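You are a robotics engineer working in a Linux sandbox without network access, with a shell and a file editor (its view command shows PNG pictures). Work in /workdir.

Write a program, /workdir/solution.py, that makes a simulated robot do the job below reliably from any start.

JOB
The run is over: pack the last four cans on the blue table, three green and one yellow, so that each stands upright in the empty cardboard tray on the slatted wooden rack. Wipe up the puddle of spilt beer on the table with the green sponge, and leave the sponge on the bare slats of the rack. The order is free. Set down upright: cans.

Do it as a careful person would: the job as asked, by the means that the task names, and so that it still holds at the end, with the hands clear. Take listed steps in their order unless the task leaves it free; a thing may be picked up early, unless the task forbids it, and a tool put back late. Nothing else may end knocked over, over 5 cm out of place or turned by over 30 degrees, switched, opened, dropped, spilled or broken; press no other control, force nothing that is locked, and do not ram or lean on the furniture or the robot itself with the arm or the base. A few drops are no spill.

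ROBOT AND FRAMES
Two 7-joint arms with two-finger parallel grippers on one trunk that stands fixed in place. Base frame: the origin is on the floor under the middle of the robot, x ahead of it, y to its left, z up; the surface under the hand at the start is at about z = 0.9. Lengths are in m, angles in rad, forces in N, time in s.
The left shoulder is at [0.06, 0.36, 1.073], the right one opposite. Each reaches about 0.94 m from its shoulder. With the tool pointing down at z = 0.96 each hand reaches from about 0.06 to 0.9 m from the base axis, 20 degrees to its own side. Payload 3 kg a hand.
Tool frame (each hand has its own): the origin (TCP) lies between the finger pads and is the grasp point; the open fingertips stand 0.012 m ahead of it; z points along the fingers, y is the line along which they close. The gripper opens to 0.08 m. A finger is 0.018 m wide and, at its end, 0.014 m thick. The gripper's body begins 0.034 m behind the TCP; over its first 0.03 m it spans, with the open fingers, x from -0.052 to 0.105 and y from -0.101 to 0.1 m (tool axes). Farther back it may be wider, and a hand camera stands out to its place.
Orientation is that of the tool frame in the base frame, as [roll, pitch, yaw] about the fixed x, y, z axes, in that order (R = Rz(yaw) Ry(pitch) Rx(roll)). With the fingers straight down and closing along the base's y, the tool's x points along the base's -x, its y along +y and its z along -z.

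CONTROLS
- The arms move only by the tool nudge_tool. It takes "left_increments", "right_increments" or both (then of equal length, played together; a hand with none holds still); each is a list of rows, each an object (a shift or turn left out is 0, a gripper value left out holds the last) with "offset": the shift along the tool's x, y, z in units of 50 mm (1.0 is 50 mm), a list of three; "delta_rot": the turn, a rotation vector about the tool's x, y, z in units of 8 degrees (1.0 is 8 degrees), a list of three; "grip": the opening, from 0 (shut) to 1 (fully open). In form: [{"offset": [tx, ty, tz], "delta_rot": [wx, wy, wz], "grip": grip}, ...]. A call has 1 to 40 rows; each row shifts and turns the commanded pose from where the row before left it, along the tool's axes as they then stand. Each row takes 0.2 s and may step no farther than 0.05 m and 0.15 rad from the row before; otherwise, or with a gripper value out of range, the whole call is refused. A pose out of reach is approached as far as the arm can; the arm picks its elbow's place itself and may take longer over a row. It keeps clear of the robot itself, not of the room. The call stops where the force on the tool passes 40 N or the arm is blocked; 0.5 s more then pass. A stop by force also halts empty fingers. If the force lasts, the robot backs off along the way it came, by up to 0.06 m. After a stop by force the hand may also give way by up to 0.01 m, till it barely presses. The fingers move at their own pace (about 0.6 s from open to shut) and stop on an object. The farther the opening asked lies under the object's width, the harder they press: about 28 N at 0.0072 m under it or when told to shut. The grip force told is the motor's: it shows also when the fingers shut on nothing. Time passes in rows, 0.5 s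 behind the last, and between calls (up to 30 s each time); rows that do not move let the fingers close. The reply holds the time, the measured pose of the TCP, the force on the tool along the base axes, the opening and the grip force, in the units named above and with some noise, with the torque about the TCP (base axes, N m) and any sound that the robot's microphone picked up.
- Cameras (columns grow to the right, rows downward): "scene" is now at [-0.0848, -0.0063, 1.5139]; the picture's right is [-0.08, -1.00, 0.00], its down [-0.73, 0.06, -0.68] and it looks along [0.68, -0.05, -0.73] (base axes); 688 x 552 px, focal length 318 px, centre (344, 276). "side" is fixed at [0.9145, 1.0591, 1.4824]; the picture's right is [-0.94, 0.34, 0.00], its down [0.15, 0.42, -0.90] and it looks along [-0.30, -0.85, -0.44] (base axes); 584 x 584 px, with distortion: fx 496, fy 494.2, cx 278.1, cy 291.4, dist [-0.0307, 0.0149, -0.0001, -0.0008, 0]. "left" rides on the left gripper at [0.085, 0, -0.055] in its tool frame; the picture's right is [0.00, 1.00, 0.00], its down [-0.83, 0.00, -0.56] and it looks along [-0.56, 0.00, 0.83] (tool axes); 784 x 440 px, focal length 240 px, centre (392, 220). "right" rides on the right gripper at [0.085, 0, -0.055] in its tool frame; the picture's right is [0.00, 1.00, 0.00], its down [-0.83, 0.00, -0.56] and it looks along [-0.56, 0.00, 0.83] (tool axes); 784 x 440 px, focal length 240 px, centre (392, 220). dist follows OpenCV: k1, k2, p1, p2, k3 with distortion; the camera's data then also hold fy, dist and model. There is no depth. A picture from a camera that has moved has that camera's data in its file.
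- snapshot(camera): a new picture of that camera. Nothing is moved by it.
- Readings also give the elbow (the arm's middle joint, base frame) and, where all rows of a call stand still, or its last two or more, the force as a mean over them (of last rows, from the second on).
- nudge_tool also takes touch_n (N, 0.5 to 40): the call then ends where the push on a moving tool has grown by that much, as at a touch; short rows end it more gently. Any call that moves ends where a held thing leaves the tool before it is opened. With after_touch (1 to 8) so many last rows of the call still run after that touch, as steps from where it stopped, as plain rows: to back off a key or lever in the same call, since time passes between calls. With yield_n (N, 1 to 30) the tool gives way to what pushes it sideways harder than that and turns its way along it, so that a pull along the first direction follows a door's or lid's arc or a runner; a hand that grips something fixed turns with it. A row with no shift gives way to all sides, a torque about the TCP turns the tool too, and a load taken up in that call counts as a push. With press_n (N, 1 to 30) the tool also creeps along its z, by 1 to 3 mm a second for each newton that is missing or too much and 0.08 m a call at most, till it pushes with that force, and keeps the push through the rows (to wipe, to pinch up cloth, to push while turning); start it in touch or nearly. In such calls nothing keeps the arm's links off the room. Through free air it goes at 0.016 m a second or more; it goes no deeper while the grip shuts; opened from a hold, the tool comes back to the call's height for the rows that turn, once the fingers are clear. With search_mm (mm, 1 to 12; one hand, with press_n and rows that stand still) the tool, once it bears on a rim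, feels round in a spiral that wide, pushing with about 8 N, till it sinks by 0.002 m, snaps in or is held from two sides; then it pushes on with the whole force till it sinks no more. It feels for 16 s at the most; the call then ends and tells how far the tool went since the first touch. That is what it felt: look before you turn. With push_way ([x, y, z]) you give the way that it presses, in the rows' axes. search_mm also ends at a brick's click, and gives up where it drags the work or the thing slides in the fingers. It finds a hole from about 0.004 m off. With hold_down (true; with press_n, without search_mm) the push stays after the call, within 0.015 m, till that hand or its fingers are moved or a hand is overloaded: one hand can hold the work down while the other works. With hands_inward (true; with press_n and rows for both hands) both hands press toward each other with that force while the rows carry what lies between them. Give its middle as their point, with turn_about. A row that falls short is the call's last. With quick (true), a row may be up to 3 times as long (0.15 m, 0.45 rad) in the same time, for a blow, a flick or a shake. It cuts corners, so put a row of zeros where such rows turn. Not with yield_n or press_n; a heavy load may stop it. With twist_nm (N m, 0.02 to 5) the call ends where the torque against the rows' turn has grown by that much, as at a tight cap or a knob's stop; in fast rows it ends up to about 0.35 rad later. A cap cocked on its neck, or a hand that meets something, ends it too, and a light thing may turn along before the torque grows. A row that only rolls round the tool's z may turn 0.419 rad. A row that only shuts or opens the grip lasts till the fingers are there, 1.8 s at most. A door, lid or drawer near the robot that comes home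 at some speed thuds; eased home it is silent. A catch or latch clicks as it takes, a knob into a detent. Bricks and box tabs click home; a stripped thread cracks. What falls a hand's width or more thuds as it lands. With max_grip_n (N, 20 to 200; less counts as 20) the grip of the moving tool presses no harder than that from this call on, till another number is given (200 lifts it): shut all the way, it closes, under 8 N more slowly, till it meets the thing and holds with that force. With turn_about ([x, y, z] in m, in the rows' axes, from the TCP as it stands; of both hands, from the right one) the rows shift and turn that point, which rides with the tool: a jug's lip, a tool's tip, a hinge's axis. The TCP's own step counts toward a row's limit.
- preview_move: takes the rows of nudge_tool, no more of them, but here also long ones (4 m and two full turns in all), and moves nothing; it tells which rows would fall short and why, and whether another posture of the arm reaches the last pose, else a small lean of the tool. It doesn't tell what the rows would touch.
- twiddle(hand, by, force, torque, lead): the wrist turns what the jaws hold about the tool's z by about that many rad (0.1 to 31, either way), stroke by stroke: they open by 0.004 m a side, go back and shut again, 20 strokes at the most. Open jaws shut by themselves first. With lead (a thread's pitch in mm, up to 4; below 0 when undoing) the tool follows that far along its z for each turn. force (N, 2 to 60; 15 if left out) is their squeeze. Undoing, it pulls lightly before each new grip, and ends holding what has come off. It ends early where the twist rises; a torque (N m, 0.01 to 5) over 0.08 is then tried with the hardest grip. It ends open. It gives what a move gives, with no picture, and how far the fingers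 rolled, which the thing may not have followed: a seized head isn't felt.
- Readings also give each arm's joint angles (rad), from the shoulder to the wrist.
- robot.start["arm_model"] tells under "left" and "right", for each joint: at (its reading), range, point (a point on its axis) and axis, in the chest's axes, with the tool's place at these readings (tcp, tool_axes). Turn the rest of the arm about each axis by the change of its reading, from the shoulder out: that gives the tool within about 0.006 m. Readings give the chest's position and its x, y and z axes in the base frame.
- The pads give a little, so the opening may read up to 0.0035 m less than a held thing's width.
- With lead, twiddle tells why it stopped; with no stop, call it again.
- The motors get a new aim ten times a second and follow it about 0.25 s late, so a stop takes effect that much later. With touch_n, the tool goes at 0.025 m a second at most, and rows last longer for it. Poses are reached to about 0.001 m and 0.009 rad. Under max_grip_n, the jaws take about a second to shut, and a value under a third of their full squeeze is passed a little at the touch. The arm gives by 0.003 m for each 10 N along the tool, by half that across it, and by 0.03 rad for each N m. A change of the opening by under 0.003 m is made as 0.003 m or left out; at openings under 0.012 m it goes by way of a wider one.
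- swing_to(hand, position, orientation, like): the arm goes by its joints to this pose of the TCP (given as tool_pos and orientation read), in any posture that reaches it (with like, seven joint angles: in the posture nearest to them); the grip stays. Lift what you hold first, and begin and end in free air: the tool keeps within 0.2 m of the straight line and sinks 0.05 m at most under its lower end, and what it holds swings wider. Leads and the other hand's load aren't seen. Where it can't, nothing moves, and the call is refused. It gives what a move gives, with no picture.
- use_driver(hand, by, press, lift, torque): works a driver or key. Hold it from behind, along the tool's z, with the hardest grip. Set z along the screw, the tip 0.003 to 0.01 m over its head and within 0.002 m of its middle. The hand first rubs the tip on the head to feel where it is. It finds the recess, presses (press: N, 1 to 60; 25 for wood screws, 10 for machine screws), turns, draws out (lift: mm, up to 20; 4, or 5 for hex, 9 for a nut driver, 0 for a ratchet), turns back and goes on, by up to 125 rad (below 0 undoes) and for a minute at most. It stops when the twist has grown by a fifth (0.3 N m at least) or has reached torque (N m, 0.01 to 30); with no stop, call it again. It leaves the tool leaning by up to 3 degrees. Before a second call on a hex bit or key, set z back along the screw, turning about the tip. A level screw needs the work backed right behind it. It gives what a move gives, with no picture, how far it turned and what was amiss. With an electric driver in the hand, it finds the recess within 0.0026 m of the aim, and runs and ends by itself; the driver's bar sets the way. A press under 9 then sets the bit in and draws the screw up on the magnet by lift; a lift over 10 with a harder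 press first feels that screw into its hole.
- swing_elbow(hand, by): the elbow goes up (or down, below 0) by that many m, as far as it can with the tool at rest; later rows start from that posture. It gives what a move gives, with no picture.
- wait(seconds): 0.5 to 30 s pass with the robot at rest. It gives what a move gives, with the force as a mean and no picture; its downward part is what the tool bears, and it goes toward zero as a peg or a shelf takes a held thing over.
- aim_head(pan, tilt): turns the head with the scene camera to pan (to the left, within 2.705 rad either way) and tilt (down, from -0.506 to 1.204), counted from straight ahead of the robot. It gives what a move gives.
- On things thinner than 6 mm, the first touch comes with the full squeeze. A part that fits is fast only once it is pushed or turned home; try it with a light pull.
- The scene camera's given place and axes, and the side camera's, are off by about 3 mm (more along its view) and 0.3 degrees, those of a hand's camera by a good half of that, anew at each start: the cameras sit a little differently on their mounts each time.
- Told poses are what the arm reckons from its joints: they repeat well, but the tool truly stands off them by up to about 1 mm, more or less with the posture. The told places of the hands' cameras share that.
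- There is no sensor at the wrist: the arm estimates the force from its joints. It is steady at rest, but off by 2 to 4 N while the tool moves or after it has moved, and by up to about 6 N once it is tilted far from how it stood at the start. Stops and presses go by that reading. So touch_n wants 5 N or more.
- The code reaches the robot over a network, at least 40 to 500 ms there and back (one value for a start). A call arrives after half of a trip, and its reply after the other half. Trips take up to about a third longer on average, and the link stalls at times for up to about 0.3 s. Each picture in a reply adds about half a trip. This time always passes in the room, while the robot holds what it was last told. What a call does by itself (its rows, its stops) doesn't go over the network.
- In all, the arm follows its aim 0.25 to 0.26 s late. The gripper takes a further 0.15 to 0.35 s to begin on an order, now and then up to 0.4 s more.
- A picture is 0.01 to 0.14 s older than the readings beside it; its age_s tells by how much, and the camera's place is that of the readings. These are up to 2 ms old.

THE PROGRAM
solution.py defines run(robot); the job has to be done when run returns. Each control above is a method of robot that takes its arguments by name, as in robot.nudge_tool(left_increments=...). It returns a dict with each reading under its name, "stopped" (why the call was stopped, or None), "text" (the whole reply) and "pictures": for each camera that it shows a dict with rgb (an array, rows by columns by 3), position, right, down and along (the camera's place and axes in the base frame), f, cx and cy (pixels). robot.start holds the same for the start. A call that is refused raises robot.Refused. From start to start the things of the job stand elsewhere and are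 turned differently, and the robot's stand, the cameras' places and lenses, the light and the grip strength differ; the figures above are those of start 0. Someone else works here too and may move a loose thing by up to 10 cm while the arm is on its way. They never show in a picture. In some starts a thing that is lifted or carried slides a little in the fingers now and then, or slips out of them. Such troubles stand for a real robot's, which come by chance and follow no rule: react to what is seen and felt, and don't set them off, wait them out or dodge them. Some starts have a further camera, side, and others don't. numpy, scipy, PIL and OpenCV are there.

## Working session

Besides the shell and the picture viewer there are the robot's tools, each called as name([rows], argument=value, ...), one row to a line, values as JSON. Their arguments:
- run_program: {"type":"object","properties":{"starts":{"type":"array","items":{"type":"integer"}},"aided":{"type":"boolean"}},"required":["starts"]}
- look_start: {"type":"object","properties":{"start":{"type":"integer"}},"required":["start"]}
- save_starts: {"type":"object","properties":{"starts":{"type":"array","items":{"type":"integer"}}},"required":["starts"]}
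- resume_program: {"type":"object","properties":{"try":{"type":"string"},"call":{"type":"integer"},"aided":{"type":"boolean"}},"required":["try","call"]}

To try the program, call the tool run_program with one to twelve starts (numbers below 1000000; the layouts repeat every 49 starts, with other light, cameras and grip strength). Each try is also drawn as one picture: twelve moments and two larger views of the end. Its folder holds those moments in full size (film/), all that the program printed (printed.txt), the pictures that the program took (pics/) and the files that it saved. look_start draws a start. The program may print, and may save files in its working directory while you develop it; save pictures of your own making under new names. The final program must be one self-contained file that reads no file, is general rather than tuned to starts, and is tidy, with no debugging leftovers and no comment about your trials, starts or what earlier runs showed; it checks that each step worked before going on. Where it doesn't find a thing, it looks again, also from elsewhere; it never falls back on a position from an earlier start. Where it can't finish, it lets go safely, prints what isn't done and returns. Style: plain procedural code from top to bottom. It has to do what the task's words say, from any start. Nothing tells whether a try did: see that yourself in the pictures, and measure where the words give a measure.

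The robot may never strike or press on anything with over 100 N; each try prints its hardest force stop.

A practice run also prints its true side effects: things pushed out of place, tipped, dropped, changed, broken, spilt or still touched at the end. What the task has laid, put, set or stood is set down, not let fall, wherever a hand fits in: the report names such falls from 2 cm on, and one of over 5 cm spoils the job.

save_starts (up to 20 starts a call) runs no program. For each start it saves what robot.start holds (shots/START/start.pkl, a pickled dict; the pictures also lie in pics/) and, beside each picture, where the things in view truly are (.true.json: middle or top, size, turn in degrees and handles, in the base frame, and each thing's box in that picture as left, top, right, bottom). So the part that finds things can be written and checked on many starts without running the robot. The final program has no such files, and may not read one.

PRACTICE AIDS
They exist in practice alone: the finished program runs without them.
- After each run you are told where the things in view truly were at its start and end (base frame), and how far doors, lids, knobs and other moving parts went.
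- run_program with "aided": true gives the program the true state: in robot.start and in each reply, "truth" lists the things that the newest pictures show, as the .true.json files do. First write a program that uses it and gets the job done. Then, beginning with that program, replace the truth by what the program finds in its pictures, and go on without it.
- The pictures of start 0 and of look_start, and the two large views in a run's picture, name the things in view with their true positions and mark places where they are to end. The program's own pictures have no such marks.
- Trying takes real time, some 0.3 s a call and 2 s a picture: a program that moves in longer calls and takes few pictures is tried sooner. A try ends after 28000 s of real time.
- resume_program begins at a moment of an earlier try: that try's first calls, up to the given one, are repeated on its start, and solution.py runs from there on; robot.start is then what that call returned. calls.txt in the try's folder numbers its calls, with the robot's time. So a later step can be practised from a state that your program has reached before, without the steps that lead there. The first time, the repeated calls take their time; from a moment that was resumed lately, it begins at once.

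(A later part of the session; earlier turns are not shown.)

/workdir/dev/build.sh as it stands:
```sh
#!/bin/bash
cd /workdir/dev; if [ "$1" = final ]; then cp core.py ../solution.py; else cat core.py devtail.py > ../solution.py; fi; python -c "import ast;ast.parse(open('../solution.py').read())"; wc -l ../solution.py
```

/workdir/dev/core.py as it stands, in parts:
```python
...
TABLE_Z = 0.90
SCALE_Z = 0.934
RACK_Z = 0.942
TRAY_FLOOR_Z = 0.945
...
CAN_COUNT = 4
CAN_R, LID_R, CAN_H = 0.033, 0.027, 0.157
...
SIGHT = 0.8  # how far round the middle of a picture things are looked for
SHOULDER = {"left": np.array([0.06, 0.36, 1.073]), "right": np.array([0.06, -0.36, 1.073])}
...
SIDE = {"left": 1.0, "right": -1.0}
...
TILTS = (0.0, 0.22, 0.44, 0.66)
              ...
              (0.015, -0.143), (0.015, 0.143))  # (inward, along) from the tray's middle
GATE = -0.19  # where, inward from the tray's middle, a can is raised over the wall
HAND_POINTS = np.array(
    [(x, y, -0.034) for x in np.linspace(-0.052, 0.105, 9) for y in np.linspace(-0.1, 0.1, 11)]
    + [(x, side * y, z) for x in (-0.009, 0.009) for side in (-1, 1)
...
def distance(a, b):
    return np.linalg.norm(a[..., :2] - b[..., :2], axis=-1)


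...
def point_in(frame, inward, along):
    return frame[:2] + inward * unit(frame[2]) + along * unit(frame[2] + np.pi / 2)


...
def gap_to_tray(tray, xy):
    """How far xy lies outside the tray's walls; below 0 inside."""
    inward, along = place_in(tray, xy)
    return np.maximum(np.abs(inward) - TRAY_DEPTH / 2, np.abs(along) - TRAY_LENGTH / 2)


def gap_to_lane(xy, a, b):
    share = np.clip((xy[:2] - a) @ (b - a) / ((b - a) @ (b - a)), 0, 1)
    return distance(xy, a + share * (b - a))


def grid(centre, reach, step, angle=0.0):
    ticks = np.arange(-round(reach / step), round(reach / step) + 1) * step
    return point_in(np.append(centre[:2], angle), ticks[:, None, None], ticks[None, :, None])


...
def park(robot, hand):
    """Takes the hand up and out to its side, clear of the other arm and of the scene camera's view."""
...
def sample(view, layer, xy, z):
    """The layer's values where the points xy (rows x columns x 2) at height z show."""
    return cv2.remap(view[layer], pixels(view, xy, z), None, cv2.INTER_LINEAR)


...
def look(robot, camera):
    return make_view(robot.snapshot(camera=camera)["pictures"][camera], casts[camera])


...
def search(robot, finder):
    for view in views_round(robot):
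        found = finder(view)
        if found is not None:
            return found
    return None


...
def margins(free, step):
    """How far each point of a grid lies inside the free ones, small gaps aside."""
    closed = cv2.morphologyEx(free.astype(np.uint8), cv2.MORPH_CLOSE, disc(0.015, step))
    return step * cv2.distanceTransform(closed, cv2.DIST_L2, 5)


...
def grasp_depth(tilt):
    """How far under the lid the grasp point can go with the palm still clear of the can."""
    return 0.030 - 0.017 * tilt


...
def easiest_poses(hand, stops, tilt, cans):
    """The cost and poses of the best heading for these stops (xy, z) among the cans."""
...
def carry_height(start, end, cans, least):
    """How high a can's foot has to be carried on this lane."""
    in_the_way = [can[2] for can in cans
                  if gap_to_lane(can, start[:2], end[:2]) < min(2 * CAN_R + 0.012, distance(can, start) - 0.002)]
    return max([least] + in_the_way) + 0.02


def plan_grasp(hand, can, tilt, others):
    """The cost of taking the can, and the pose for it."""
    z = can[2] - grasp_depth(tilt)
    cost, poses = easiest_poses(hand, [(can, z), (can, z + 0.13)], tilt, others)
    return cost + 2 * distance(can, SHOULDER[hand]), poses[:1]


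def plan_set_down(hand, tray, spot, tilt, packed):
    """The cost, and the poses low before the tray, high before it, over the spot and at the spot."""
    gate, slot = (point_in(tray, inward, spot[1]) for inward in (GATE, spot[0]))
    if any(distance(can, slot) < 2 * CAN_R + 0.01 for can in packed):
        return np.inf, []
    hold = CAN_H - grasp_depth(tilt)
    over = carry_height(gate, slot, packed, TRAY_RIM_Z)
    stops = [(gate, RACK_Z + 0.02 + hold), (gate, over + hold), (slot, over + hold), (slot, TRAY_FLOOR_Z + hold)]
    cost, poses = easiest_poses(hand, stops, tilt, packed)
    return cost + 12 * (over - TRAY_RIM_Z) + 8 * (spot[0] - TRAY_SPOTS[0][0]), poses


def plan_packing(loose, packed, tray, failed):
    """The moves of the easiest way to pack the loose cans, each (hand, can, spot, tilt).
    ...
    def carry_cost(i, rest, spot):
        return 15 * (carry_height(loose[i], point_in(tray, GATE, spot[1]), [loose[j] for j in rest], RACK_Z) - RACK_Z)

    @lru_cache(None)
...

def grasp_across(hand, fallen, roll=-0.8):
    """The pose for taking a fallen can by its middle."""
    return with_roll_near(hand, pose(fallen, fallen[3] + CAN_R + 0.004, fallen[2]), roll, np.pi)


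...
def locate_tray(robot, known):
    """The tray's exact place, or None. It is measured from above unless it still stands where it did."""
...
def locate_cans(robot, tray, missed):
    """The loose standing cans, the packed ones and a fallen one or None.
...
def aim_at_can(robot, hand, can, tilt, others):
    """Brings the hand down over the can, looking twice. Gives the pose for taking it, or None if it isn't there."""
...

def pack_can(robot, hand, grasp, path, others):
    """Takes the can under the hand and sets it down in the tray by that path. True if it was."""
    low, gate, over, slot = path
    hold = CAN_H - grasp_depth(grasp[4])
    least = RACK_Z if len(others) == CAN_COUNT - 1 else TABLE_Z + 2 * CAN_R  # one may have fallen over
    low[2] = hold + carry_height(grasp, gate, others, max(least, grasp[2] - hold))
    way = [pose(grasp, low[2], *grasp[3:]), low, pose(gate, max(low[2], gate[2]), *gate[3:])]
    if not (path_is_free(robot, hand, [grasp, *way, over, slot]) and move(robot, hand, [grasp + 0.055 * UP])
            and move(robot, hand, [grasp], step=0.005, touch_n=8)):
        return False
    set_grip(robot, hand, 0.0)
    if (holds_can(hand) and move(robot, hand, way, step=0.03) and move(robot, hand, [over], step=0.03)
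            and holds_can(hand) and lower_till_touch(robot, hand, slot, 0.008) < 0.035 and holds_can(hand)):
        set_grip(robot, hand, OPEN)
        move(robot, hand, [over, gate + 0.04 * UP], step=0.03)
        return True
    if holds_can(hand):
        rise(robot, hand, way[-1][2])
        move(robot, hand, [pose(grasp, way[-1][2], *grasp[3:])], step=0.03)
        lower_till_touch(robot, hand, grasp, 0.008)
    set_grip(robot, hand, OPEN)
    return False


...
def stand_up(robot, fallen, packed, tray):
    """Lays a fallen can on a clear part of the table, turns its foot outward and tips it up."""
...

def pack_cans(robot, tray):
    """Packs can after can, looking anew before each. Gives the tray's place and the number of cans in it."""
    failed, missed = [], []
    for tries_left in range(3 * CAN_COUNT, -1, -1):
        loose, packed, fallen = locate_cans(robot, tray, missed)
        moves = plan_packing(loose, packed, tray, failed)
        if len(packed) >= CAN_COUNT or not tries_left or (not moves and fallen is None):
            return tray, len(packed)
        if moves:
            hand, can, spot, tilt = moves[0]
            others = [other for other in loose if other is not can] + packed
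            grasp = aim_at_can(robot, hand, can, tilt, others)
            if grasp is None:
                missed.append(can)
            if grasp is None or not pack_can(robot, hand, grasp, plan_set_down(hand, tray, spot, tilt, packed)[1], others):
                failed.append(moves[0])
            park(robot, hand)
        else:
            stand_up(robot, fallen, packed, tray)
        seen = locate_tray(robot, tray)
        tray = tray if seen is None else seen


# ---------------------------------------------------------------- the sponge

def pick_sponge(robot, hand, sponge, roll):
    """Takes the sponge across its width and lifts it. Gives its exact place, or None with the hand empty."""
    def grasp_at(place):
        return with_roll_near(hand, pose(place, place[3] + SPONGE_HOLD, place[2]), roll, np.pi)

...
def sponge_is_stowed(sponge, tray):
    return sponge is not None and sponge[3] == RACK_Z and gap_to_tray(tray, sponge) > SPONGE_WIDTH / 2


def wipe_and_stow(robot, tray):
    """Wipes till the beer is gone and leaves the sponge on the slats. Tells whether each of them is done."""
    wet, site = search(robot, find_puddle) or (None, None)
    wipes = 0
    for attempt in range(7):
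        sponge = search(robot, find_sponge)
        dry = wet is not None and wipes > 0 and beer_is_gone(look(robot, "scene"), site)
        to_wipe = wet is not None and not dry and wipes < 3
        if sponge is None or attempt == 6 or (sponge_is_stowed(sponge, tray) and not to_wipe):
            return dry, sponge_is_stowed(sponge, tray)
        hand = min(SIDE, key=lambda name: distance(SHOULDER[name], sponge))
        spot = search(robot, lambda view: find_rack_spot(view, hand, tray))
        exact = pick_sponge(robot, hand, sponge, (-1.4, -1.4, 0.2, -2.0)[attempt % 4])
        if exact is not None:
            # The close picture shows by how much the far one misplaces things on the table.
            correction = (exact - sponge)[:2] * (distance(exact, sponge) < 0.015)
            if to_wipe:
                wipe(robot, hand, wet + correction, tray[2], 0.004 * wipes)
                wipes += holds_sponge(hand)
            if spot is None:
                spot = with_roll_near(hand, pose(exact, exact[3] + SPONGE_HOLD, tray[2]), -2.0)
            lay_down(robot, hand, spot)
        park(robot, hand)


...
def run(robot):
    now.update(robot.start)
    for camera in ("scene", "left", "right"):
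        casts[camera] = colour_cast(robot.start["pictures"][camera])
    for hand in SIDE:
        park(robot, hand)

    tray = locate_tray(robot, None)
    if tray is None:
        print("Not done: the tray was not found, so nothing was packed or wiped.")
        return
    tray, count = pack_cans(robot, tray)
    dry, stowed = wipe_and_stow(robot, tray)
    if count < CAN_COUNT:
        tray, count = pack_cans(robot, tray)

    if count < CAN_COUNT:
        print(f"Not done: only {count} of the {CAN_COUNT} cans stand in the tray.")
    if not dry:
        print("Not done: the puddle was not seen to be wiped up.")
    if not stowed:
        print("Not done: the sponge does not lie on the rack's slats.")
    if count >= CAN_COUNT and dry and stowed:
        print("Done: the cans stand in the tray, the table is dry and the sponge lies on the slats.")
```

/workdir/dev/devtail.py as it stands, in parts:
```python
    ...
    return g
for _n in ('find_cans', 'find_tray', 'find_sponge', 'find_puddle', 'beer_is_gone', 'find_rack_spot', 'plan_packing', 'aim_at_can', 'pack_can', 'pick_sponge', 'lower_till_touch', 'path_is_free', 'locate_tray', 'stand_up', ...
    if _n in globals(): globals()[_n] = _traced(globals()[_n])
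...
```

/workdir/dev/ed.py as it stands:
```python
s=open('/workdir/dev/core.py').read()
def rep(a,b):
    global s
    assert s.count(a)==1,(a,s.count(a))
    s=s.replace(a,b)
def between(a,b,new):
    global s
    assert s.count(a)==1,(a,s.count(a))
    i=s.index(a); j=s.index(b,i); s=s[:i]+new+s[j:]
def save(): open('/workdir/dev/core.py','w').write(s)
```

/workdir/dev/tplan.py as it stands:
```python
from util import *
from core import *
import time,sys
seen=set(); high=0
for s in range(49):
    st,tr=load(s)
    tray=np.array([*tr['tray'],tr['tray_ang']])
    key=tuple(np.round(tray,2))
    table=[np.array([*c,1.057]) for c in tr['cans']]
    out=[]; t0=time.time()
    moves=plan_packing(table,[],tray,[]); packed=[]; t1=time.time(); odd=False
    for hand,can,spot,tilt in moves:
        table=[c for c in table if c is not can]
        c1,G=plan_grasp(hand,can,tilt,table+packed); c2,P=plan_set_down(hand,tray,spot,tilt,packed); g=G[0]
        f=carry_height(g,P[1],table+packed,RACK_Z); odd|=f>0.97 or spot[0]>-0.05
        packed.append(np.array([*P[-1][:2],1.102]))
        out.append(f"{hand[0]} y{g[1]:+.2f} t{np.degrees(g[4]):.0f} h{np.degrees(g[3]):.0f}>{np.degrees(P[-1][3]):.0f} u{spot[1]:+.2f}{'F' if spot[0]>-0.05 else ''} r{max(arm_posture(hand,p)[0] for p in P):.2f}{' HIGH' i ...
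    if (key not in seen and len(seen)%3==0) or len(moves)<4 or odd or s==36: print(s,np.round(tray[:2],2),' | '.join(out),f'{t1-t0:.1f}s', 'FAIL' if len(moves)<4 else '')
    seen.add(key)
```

View /workdir/dev/a.png

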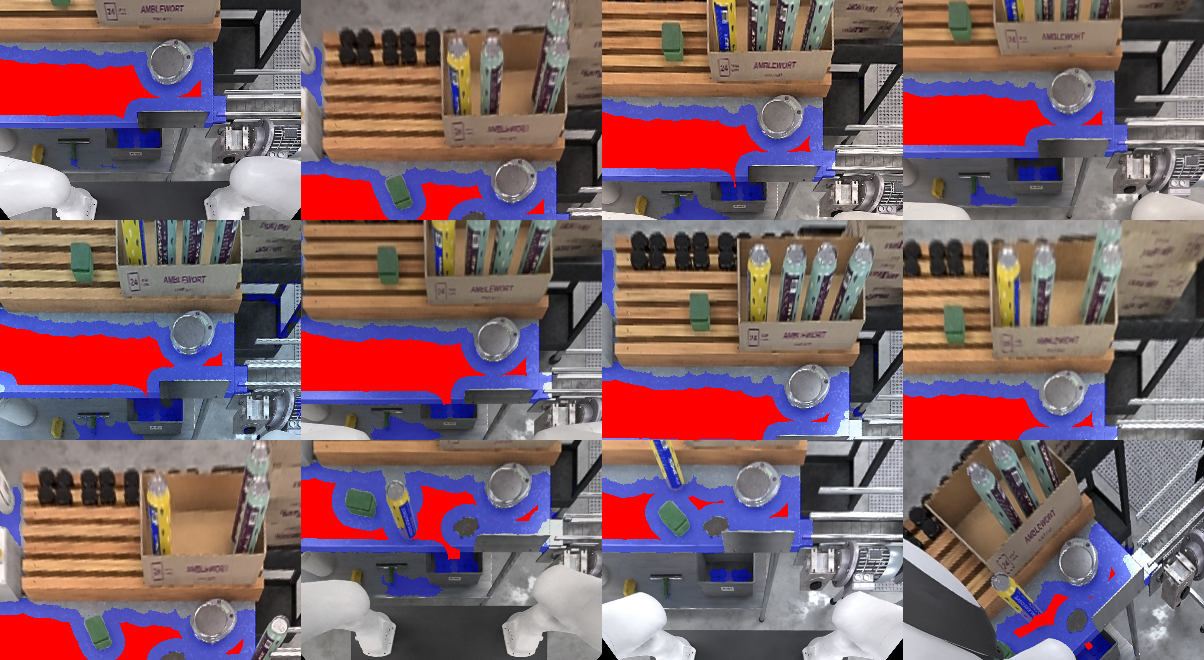

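```bash
cd /workdir/dev; cp core.py core_v2.py; python - <<'E'
from ed import *
rep("GATE = -0.19  # where, inward from the tray's middle, a can is raised over the wall\n",
    "GATE = -0.19  # where, inward from the tray's middle, a can is raised over the wall\nHEADROOM = 0.03  # how high a can is carried over what lies under it\n")
rep("    return max([least] + in_the_way) + 0.02\n","    return max([least] + in_the_way) + HEADROOM\n")
rep("stops = [(gate, RACK_Z + 0.02 + hold), (gate, over + hold), (slot, over + hold), (slot, TRAY_FLOOR_Z + hold)]\n    cost, poses = easiest_poses(hand, stops, tilt, packed)\n",
    "stops = [(gate, SCALE_Z + HEADROOM), (gate, over), (slot, over), (slot, TRAY_FLOOR_Z)]\n    cost, poses = easiest_poses(hand, [(xy, z + hold) for xy, z in stops], tilt, packed)\n")
rep("""        return 15 * (carry_height(loose[i], point_in(tray, GATE, spot[1]), [loose[j] for j in rest], RACK_Z) - RACK_Z)
""","""        gate = point_in(tray, GATE, spot[1])
        return 15 * (carry_height(loose[i], gate, [loose[j] for j in rest], SCALE_Z) - SCALE_Z)
""")
rep('''def grasp_across(hand, fallen, roll=-0.8):''','''def plan_hand_over(view, tray, can, others):
    """The hand, its tilt and its path for moving a can to a clear place that both hands reach; or None."""
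    points = grid(view["middle"], SIGHT, 0.01)
    clear = margins(sample(view, "table", points, TABLE_Z) > 0.5, 0.01) > 0.055
    points = points[clear & (gap_to_tray(tray, points) < 0.25) & (distance(points, can) > 0.05)]
    if not len(points):
        return None
    place = min(points, key=lambda xy: max(distance(xy, shoulder) for shoulder in SHOULDER.values()))
    best = (np.inf, None)
    for hand, tilt in product(SIDE, TILTS):
        stops = [(place, z + CAN_H - grasp_depth(tilt)) for z in [SCALE_Z + HEADROOM] * 3 + [TABLE_Z]]
        cost, path = easiest_poses(hand, stops, tilt, others)
        cost += plan_grasp(hand, can, tilt, others)[0] + 4 * tilt ** 2
        if cost < best[0]:
            best = (cost, (hand, tilt, path))
    return best[1]


def grasp_across(hand, fallen, roll=-0.8):''')
rep('''def pack_can(robot, hand, grasp, path, others):
    """Takes the can under the hand and sets it down in the tray by that path. True if it was."""''',
'''def carry_can(robot, hand, grasp, path, others):
    """Takes the can under the hand and sets it down at the end of that path. True if it was."""''')
rep("least = RACK_Z if len(others) == CAN_COUNT - 1 else TABLE_Z + 2 * CAN_R  # one may have fallen over",
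    "least = SCALE_Z if len(others) >= CAN_COUNT - 1 else TABLE_Z + 2 * CAN_R  # one may have fallen over")
between("def pack_cans(robot, tray):","# ---------------------------------------------------------------- the sponge",'''def pack_cans(robot, tray):
    """Packs can after can, looking anew before each. Gives the tray's place and the cans outside it and in it."""
    failed, missed = [], []
    for tries_left in range(4 * CAN_COUNT, -1, -1):
        loose, packed, fallen = locate_cans(robot, tray, missed)
        if len(packed) >= CAN_COUNT or not tries_left or (not loose and fallen is None):
            return tray, loose, packed
        if loose:
            moves = plan_packing(loose, packed, tray, failed)
            hand, can, spot, tilt = moves[0] if moves else (None, loose[tries_left % len(loose)], None, None)
            others = [other for other in loose if other is not can] + packed
            if moves:
                path = plan_set_down(hand, tray, spot, tilt, packed)[1]
            else:
                hand, tilt, path = plan_hand_over(look(robot, "scene"), tray, can, others) or (None, None, None)
            grasp = hand and aim_at_can(robot, hand, can, tilt, others)
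            if grasp is None:
                missed.append(can)
            if grasp is None or not carry_can(robot, hand, grasp, path, others):
                failed.append((hand, can, tilt))
            if hand:
                park(robot, hand)
        else:
            stand_up(robot, fallen, packed, tray)
        seen = locate_tray(robot, tray)
        tray = tray if seen is None else seen


''')
save()
E
grep -n "failed" core.py
```

```text
581:def plan_packing(loose, packed, tray, failed):
584:    A way of taking a can that is listed as failed is chosen only if there is no other.
588:        tried = sum(h == hand and t == tilt and distance(can, loose[i]) < 0.03 for h, can, _, t in failed)
806:    failed, missed = [], []
812:            moves = plan_packing(loose, packed, tray, failed)
823:                failed.append((hand, can, tilt))
```

```bash
cd /workdir/dev; python - <<'E'
from ed import *
rep("for h, can, _, t in failed)","for h, can, t, _ in failed)")
rep('''def plan_hand_over(view, tray, can, others):
    """The hand, its tilt and its path for moving a can to a clear place that both hands reach; or None."""
    points = grid(view["middle"], SIGHT, 0.01)
    clear = margins(sample(view, "table", points, TABLE_Z) > 0.5, 0.01) > 0.055
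    points = points[clear & (gap_to_tray(tray, points) < 0.25) & (distance(points, can) > 0.05)]
    if not len(points):
        return None
    place = min(points, key=lambda xy: max(distance(xy, shoulder) for shoulder in SHOULDER.values()))
    best = (np.inf, None)
    for hand, tilt in product(SIDE, TILTS):
        stops = [(place, z + CAN_H - grasp_depth(tilt)) for z in [SCALE_Z + HEADROOM] * 3 + [TABLE_Z]]
        cost, path = easiest_poses(hand, stops, tilt, others)
        cost += plan_grasp(hand, can, tilt, others)[0] + 4 * tilt ** 2
        if cost < best[0]:
            best = (cost, (hand, tilt, path))
    return best[1]
''','''def plan_hand_over(view, loose, packed, tray):
    """The (hand, can, tilt, path) for moving a can to a clear place that both hands reach, or None."""
    points = grid(view["middle"], SIGHT, 0.01)
    clear = margins(sample(view, "table", points, TABLE_Z) > 0.5, 0.01) > 0.055
    points = points[clear & (gap_to_tray(tray, points) < 0.25)]
    if not len(points):
        return None
    place = min(points, key=lambda xy: max(distance(xy, shoulder) for shoulder in SHOULDER.values()))
    best = (np.inf, None)
    for can, hand, tilt in product(loose, SIDE, TILTS):
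        others = [other for other in loose if other is not can] + packed
        stops = [(place, z + CAN_H - grasp_depth(tilt)) for z in [SCALE_Z + HEADROOM] * 3 + [TABLE_Z]]
        cost, path = easiest_poses(hand, stops, tilt, others)
        cost += plan_grasp(hand, can, tilt, others)[0] + 4 * tilt ** 2
        if cost < best[0]:
            best = (cost, (hand, can, tilt, path))
    return best[1]
''')
between("def pack_cans(robot, tray):","# ---------------------------------------------------------------- the sponge",'''def choose_move(robot, loose, packed, tray, failed):
    """The (hand, can, tilt, path) for packing a can or, if no hand can, for passing one to the other; or None."""
    moves = plan_packing(loose, packed, tray, failed)
    if moves:
        hand, can, spot, tilt = moves[0]
        return hand, can, tilt, plan_set_down(hand, tray, spot, tilt, packed)[1]
    return plan_hand_over(look(robot, "scene"), loose, packed, tray) if loose else None


def pack_cans(robot, tray):
    """Packs can after can, looking anew before each. Gives the tray's place and the cans outside it and in it."""
    failed, missed = [], []
    for tries_left in range(4 * CAN_COUNT, -1, -1):
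        loose, packed, fallen = locate_cans(robot, tray, missed)
        if len(packed) >= CAN_COUNT or not tries_left or (not loose and fallen is None):
            return tray, loose, packed
        chosen = choose_move(robot, loose, packed, tray, failed)
        if chosen is not None:
            hand, can, tilt, path = chosen
            others = [other for other in loose if other is not can] + packed
            grasp = aim_at_can(robot, hand, can, tilt, others)
            if grasp is None:
                missed.append(can)
            if grasp is None or not carry_can(robot, hand, grasp, path, others):
                failed.append(chosen)
            park(robot, hand)
        elif fallen is not None:
            stand_up(robot, fallen, packed + loose, tray)
        else:
            missed += loose
        seen = locate_tray(robot, tray)
        tray = tray if seen is None else seen


''')
rep('''def wipe_and_stow(robot, tray):
    """Wipes till the beer is gone and leaves the sponge on the slats. Tells whether each of them is done."""
    wet, site = search(robot, find_puddle) or (None, None)
''','''def wipe_and_stow(robot, tray, loose):
    """Wipes till the beer is gone and leaves the sponge on the slats. Tells whether each of them is done."""
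    wet, site = search(robot, find_puddle) or (None, None)
''')
rep('''    tray, count = pack_cans(robot, tray)
    dry, stowed = wipe_and_stow(robot, tray)
    if count < CAN_COUNT:
        tray, count = pack_cans(robot, tray)

''','''    tray, loose, packed = pack_cans(robot, tray)
    dry, stowed = wipe_and_stow(robot, tray, loose)
    if len(packed) < CAN_COUNT:
        tray, loose, packed = pack_cans(robot, tray)

    count = len(packed)
''')
rep('''        if sponge is None or attempt == 6 or (sponge_is_stowed(sponge, tray) and not to_wipe):
            return dry, sponge_is_stowed(sponge, tray)
''','''        if sponge is None or attempt == 6 or (sponge_is_stowed(sponge, tray) and not to_wipe):
            return dry, sponge_is_stowed(sponge, tray)
        if to_wipe and any(gap_to_lane(can, sponge[:2], wet.mean(0)) < 0.17 for can in loose):
            return False, False  # the hand would knock a can over
''')
save()
E
sed -i "s/'pack_can'/'carry_can', 'plan_hand_over'/" devtail.py; sed -i 's/RACK_Z); odd/SCALE_Z); odd/' tplan.py; python tplan.py | cut -c1-190
```

```text
0 [ 0.81 -0.12] r y-0.16 t13 h336>312 u-0.14 r0.64 | r y-0.28 t13 h304>376 u+0.04 r0.66 | r y-0.35 t0 h296>312 u-0.04 r0.69 | l y+0.24 t25 h40>-40 u+0.14 r0.64 5.2s 
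3 [ 0.76 -0.12] l y+0.09 t13 h24>16 u+0.14 r0.66 | r y-0.12 t0 h336>320 u+0.04 r0.67 | r y-0.35 t0 h296>304 u-0.14 r0.63 | r y-0.28 t0 h312>312 u-0.04 r0.64 7.0s 
6 [ 0.81 -0.07] r y-0.14 t25 h304>368 u-0.14F r0.67 | r y-0.23 t13 h304>352 u-0.04 r0.66 | l y+0.24 t13 h40>-16 u+0.14 r0.67 | r y-0.30 t0 h304>320 u-0.14 r0.68 5.6s 
8 [ 0.81 -0.07] r y-0.16 t25 h288>368 u-0.14F r0.67 | r y-0.23 t13 h304>352 u-0.04 r0.66 | r y-0.30 t0 h304>320 u-0.14 r0.68 | l y+0.23 t13 h48>-16 u+0.14 r0.67 5.3s 
9 [ 0.86 -0.12] r y-0.18 t38 h328>360 u-0.14F r0.67 | r y-0.28 t13 h304>360 u-0.14 r0.67 | r y-0.35 t25 h304>376 u+0.04 r0.66 | l y+0.20 t25 h40>-40 u+0.14 r0.68 3.0s 
13 [ 0.81 -0.07] l y+0.23 t13 h40>-16 u+0.14 r0.67 | r y-0.13 t25 h320>368 u-0.14F r0.67 | r y-0.23 t13 h304>352 u-0.04 r0.66 | r y-0.30 t0 h304>320 u-0.14 r0.68 5.4s 
15 [ 0.86 -0.07] r y-0.12 t38 h344>368 u-0.14F r0.67 | r y-0.23 t13 h304>360 u-0.14 r0.67 | l y+0.18 t25 h40>-16 u+0.14 r0.66 | r y-0.30 t25 h312>400 u+0.04 r0.68 3.0s 
16 [ 0.86 -0.07] r y-0.10 t38 h344>368 u-0.14F r0.67 | r y-0.23 t13 h304>360 u-0.14 r0.67 | l y+0.30 t25 h48>-16 u+0.14 r0.66 | r y-0.30 t25 h312>400 u+0.04 r0.68 3.0s 
17 [ 0.81 -0.07] r y-0.09 t25 h328>368 u-0.14F r0.67 | l y+0.13 t13 h32>-16 u+0.14 r0.67 | r y-0.19 t13 h328>352 u-0.04 r0.66 | r y-0.30 t0 h304>320 u-0.14 r0.68 5.3s 
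19 [ 0.81 -0.07] r y-0.14 t25 h304>368 u-0.14F r0.67 | r y-0.23 t13 h304>352 u-0.04 r0.66 | l y+0.17 t13 h32>-16 u+0.14 r0.67 | r y-0.30 t0 h304>320 u-0.14 r0.68 5.2s 
25 [ 0.81 -0.07] r y-0.16 t25 h288>368 u-0.14F r0.67 | r y-0.23 t13 h304>352 u-0.04 r0.66 | l y+0.08 t13 h32>-16 u+0.14 r0.67 | r y-0.30 t0 h304>320 u-0.14 r0.68 6.1s 
29 [ 0.81 -0.07] r y-0.16 t25 h288>368 u-0.14F r0.67 | r y-0.23 t13 h304>352 u-0.04 r0.66 | l y+0.13 t13 h32>-16 u+0.14 r0.67 | r y-0.30 t0 h304>320 u-0.14 r0.68 5.9s 
36 [0.69 0.52] l y+0.11 t0 h-8>72 u+0.04 r0.57 | l y+0.07 t13 h32>56 u-0.14 r0.64 | l y+0.48 t0 h88>96 u-0.04 r0.61 | l y+0.20 t0 h40>88 u+0.14 r0.53 7.0s 
39 [ 0.86 -0.07] r y-0.14 t38 h304>368 u-0.14F r0.67 | r y-0.23 t13 h304>360 u-0.14 r0.67 | l y+0.13 t25 h32>-16 u+0.14 r0.66 | r y-0.30 t25 h312>400 u+0.04 r0.68 3.3s 
40 [ 0.81 -0.07] r y-0.16 t25 h288>368 u-0.14F r0.67 | r y-0.23 t13 h304>352 u-0.04 r0.66 | r y-0.30 t0 h304>320 u-0.14 r0.68 | l y+0.12 t13 h40>-16 u+0.14 r0.67 6.1s 
42 [ 0.86 -0.12] r y-0.17 t38 h336>360 u-0.14F r0.67 | r y-0.28 t13 h304>360 u-0.14 r0.67 | r y-0.35 t25 h304>376 u+0.04 r0.66 | l y+0.20 t25 h40>-40 u+0.14 r0.68 3.4s 
46 [ 0.86 -0.12] r y-0.21 t25 h288>376 u+0.04 r0.66 | r y-0.28 t38 h296>360 u-0.14F r0.67 | r y-0.35 t13 h304>360 u-0.14 r0.67 | l y+0.18 t25 h40>-40 u+0.14 r0.68 3.2s 
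48 [ 0.81 -0.07] r y-0.16 t25 h288>368 u-0.14F r0.67 | r y-0.23 t13 h304>352 u-0.04 r0.66 | l y+0.23 t13 h48>-16 u+0.14 r0.67 | r y-0.30 t0 h304>320 u-0.14 r0.68 5.9s 
```

```bash
cd /workdir; dev/build.sh
```

```text
986 ../solution.py
```

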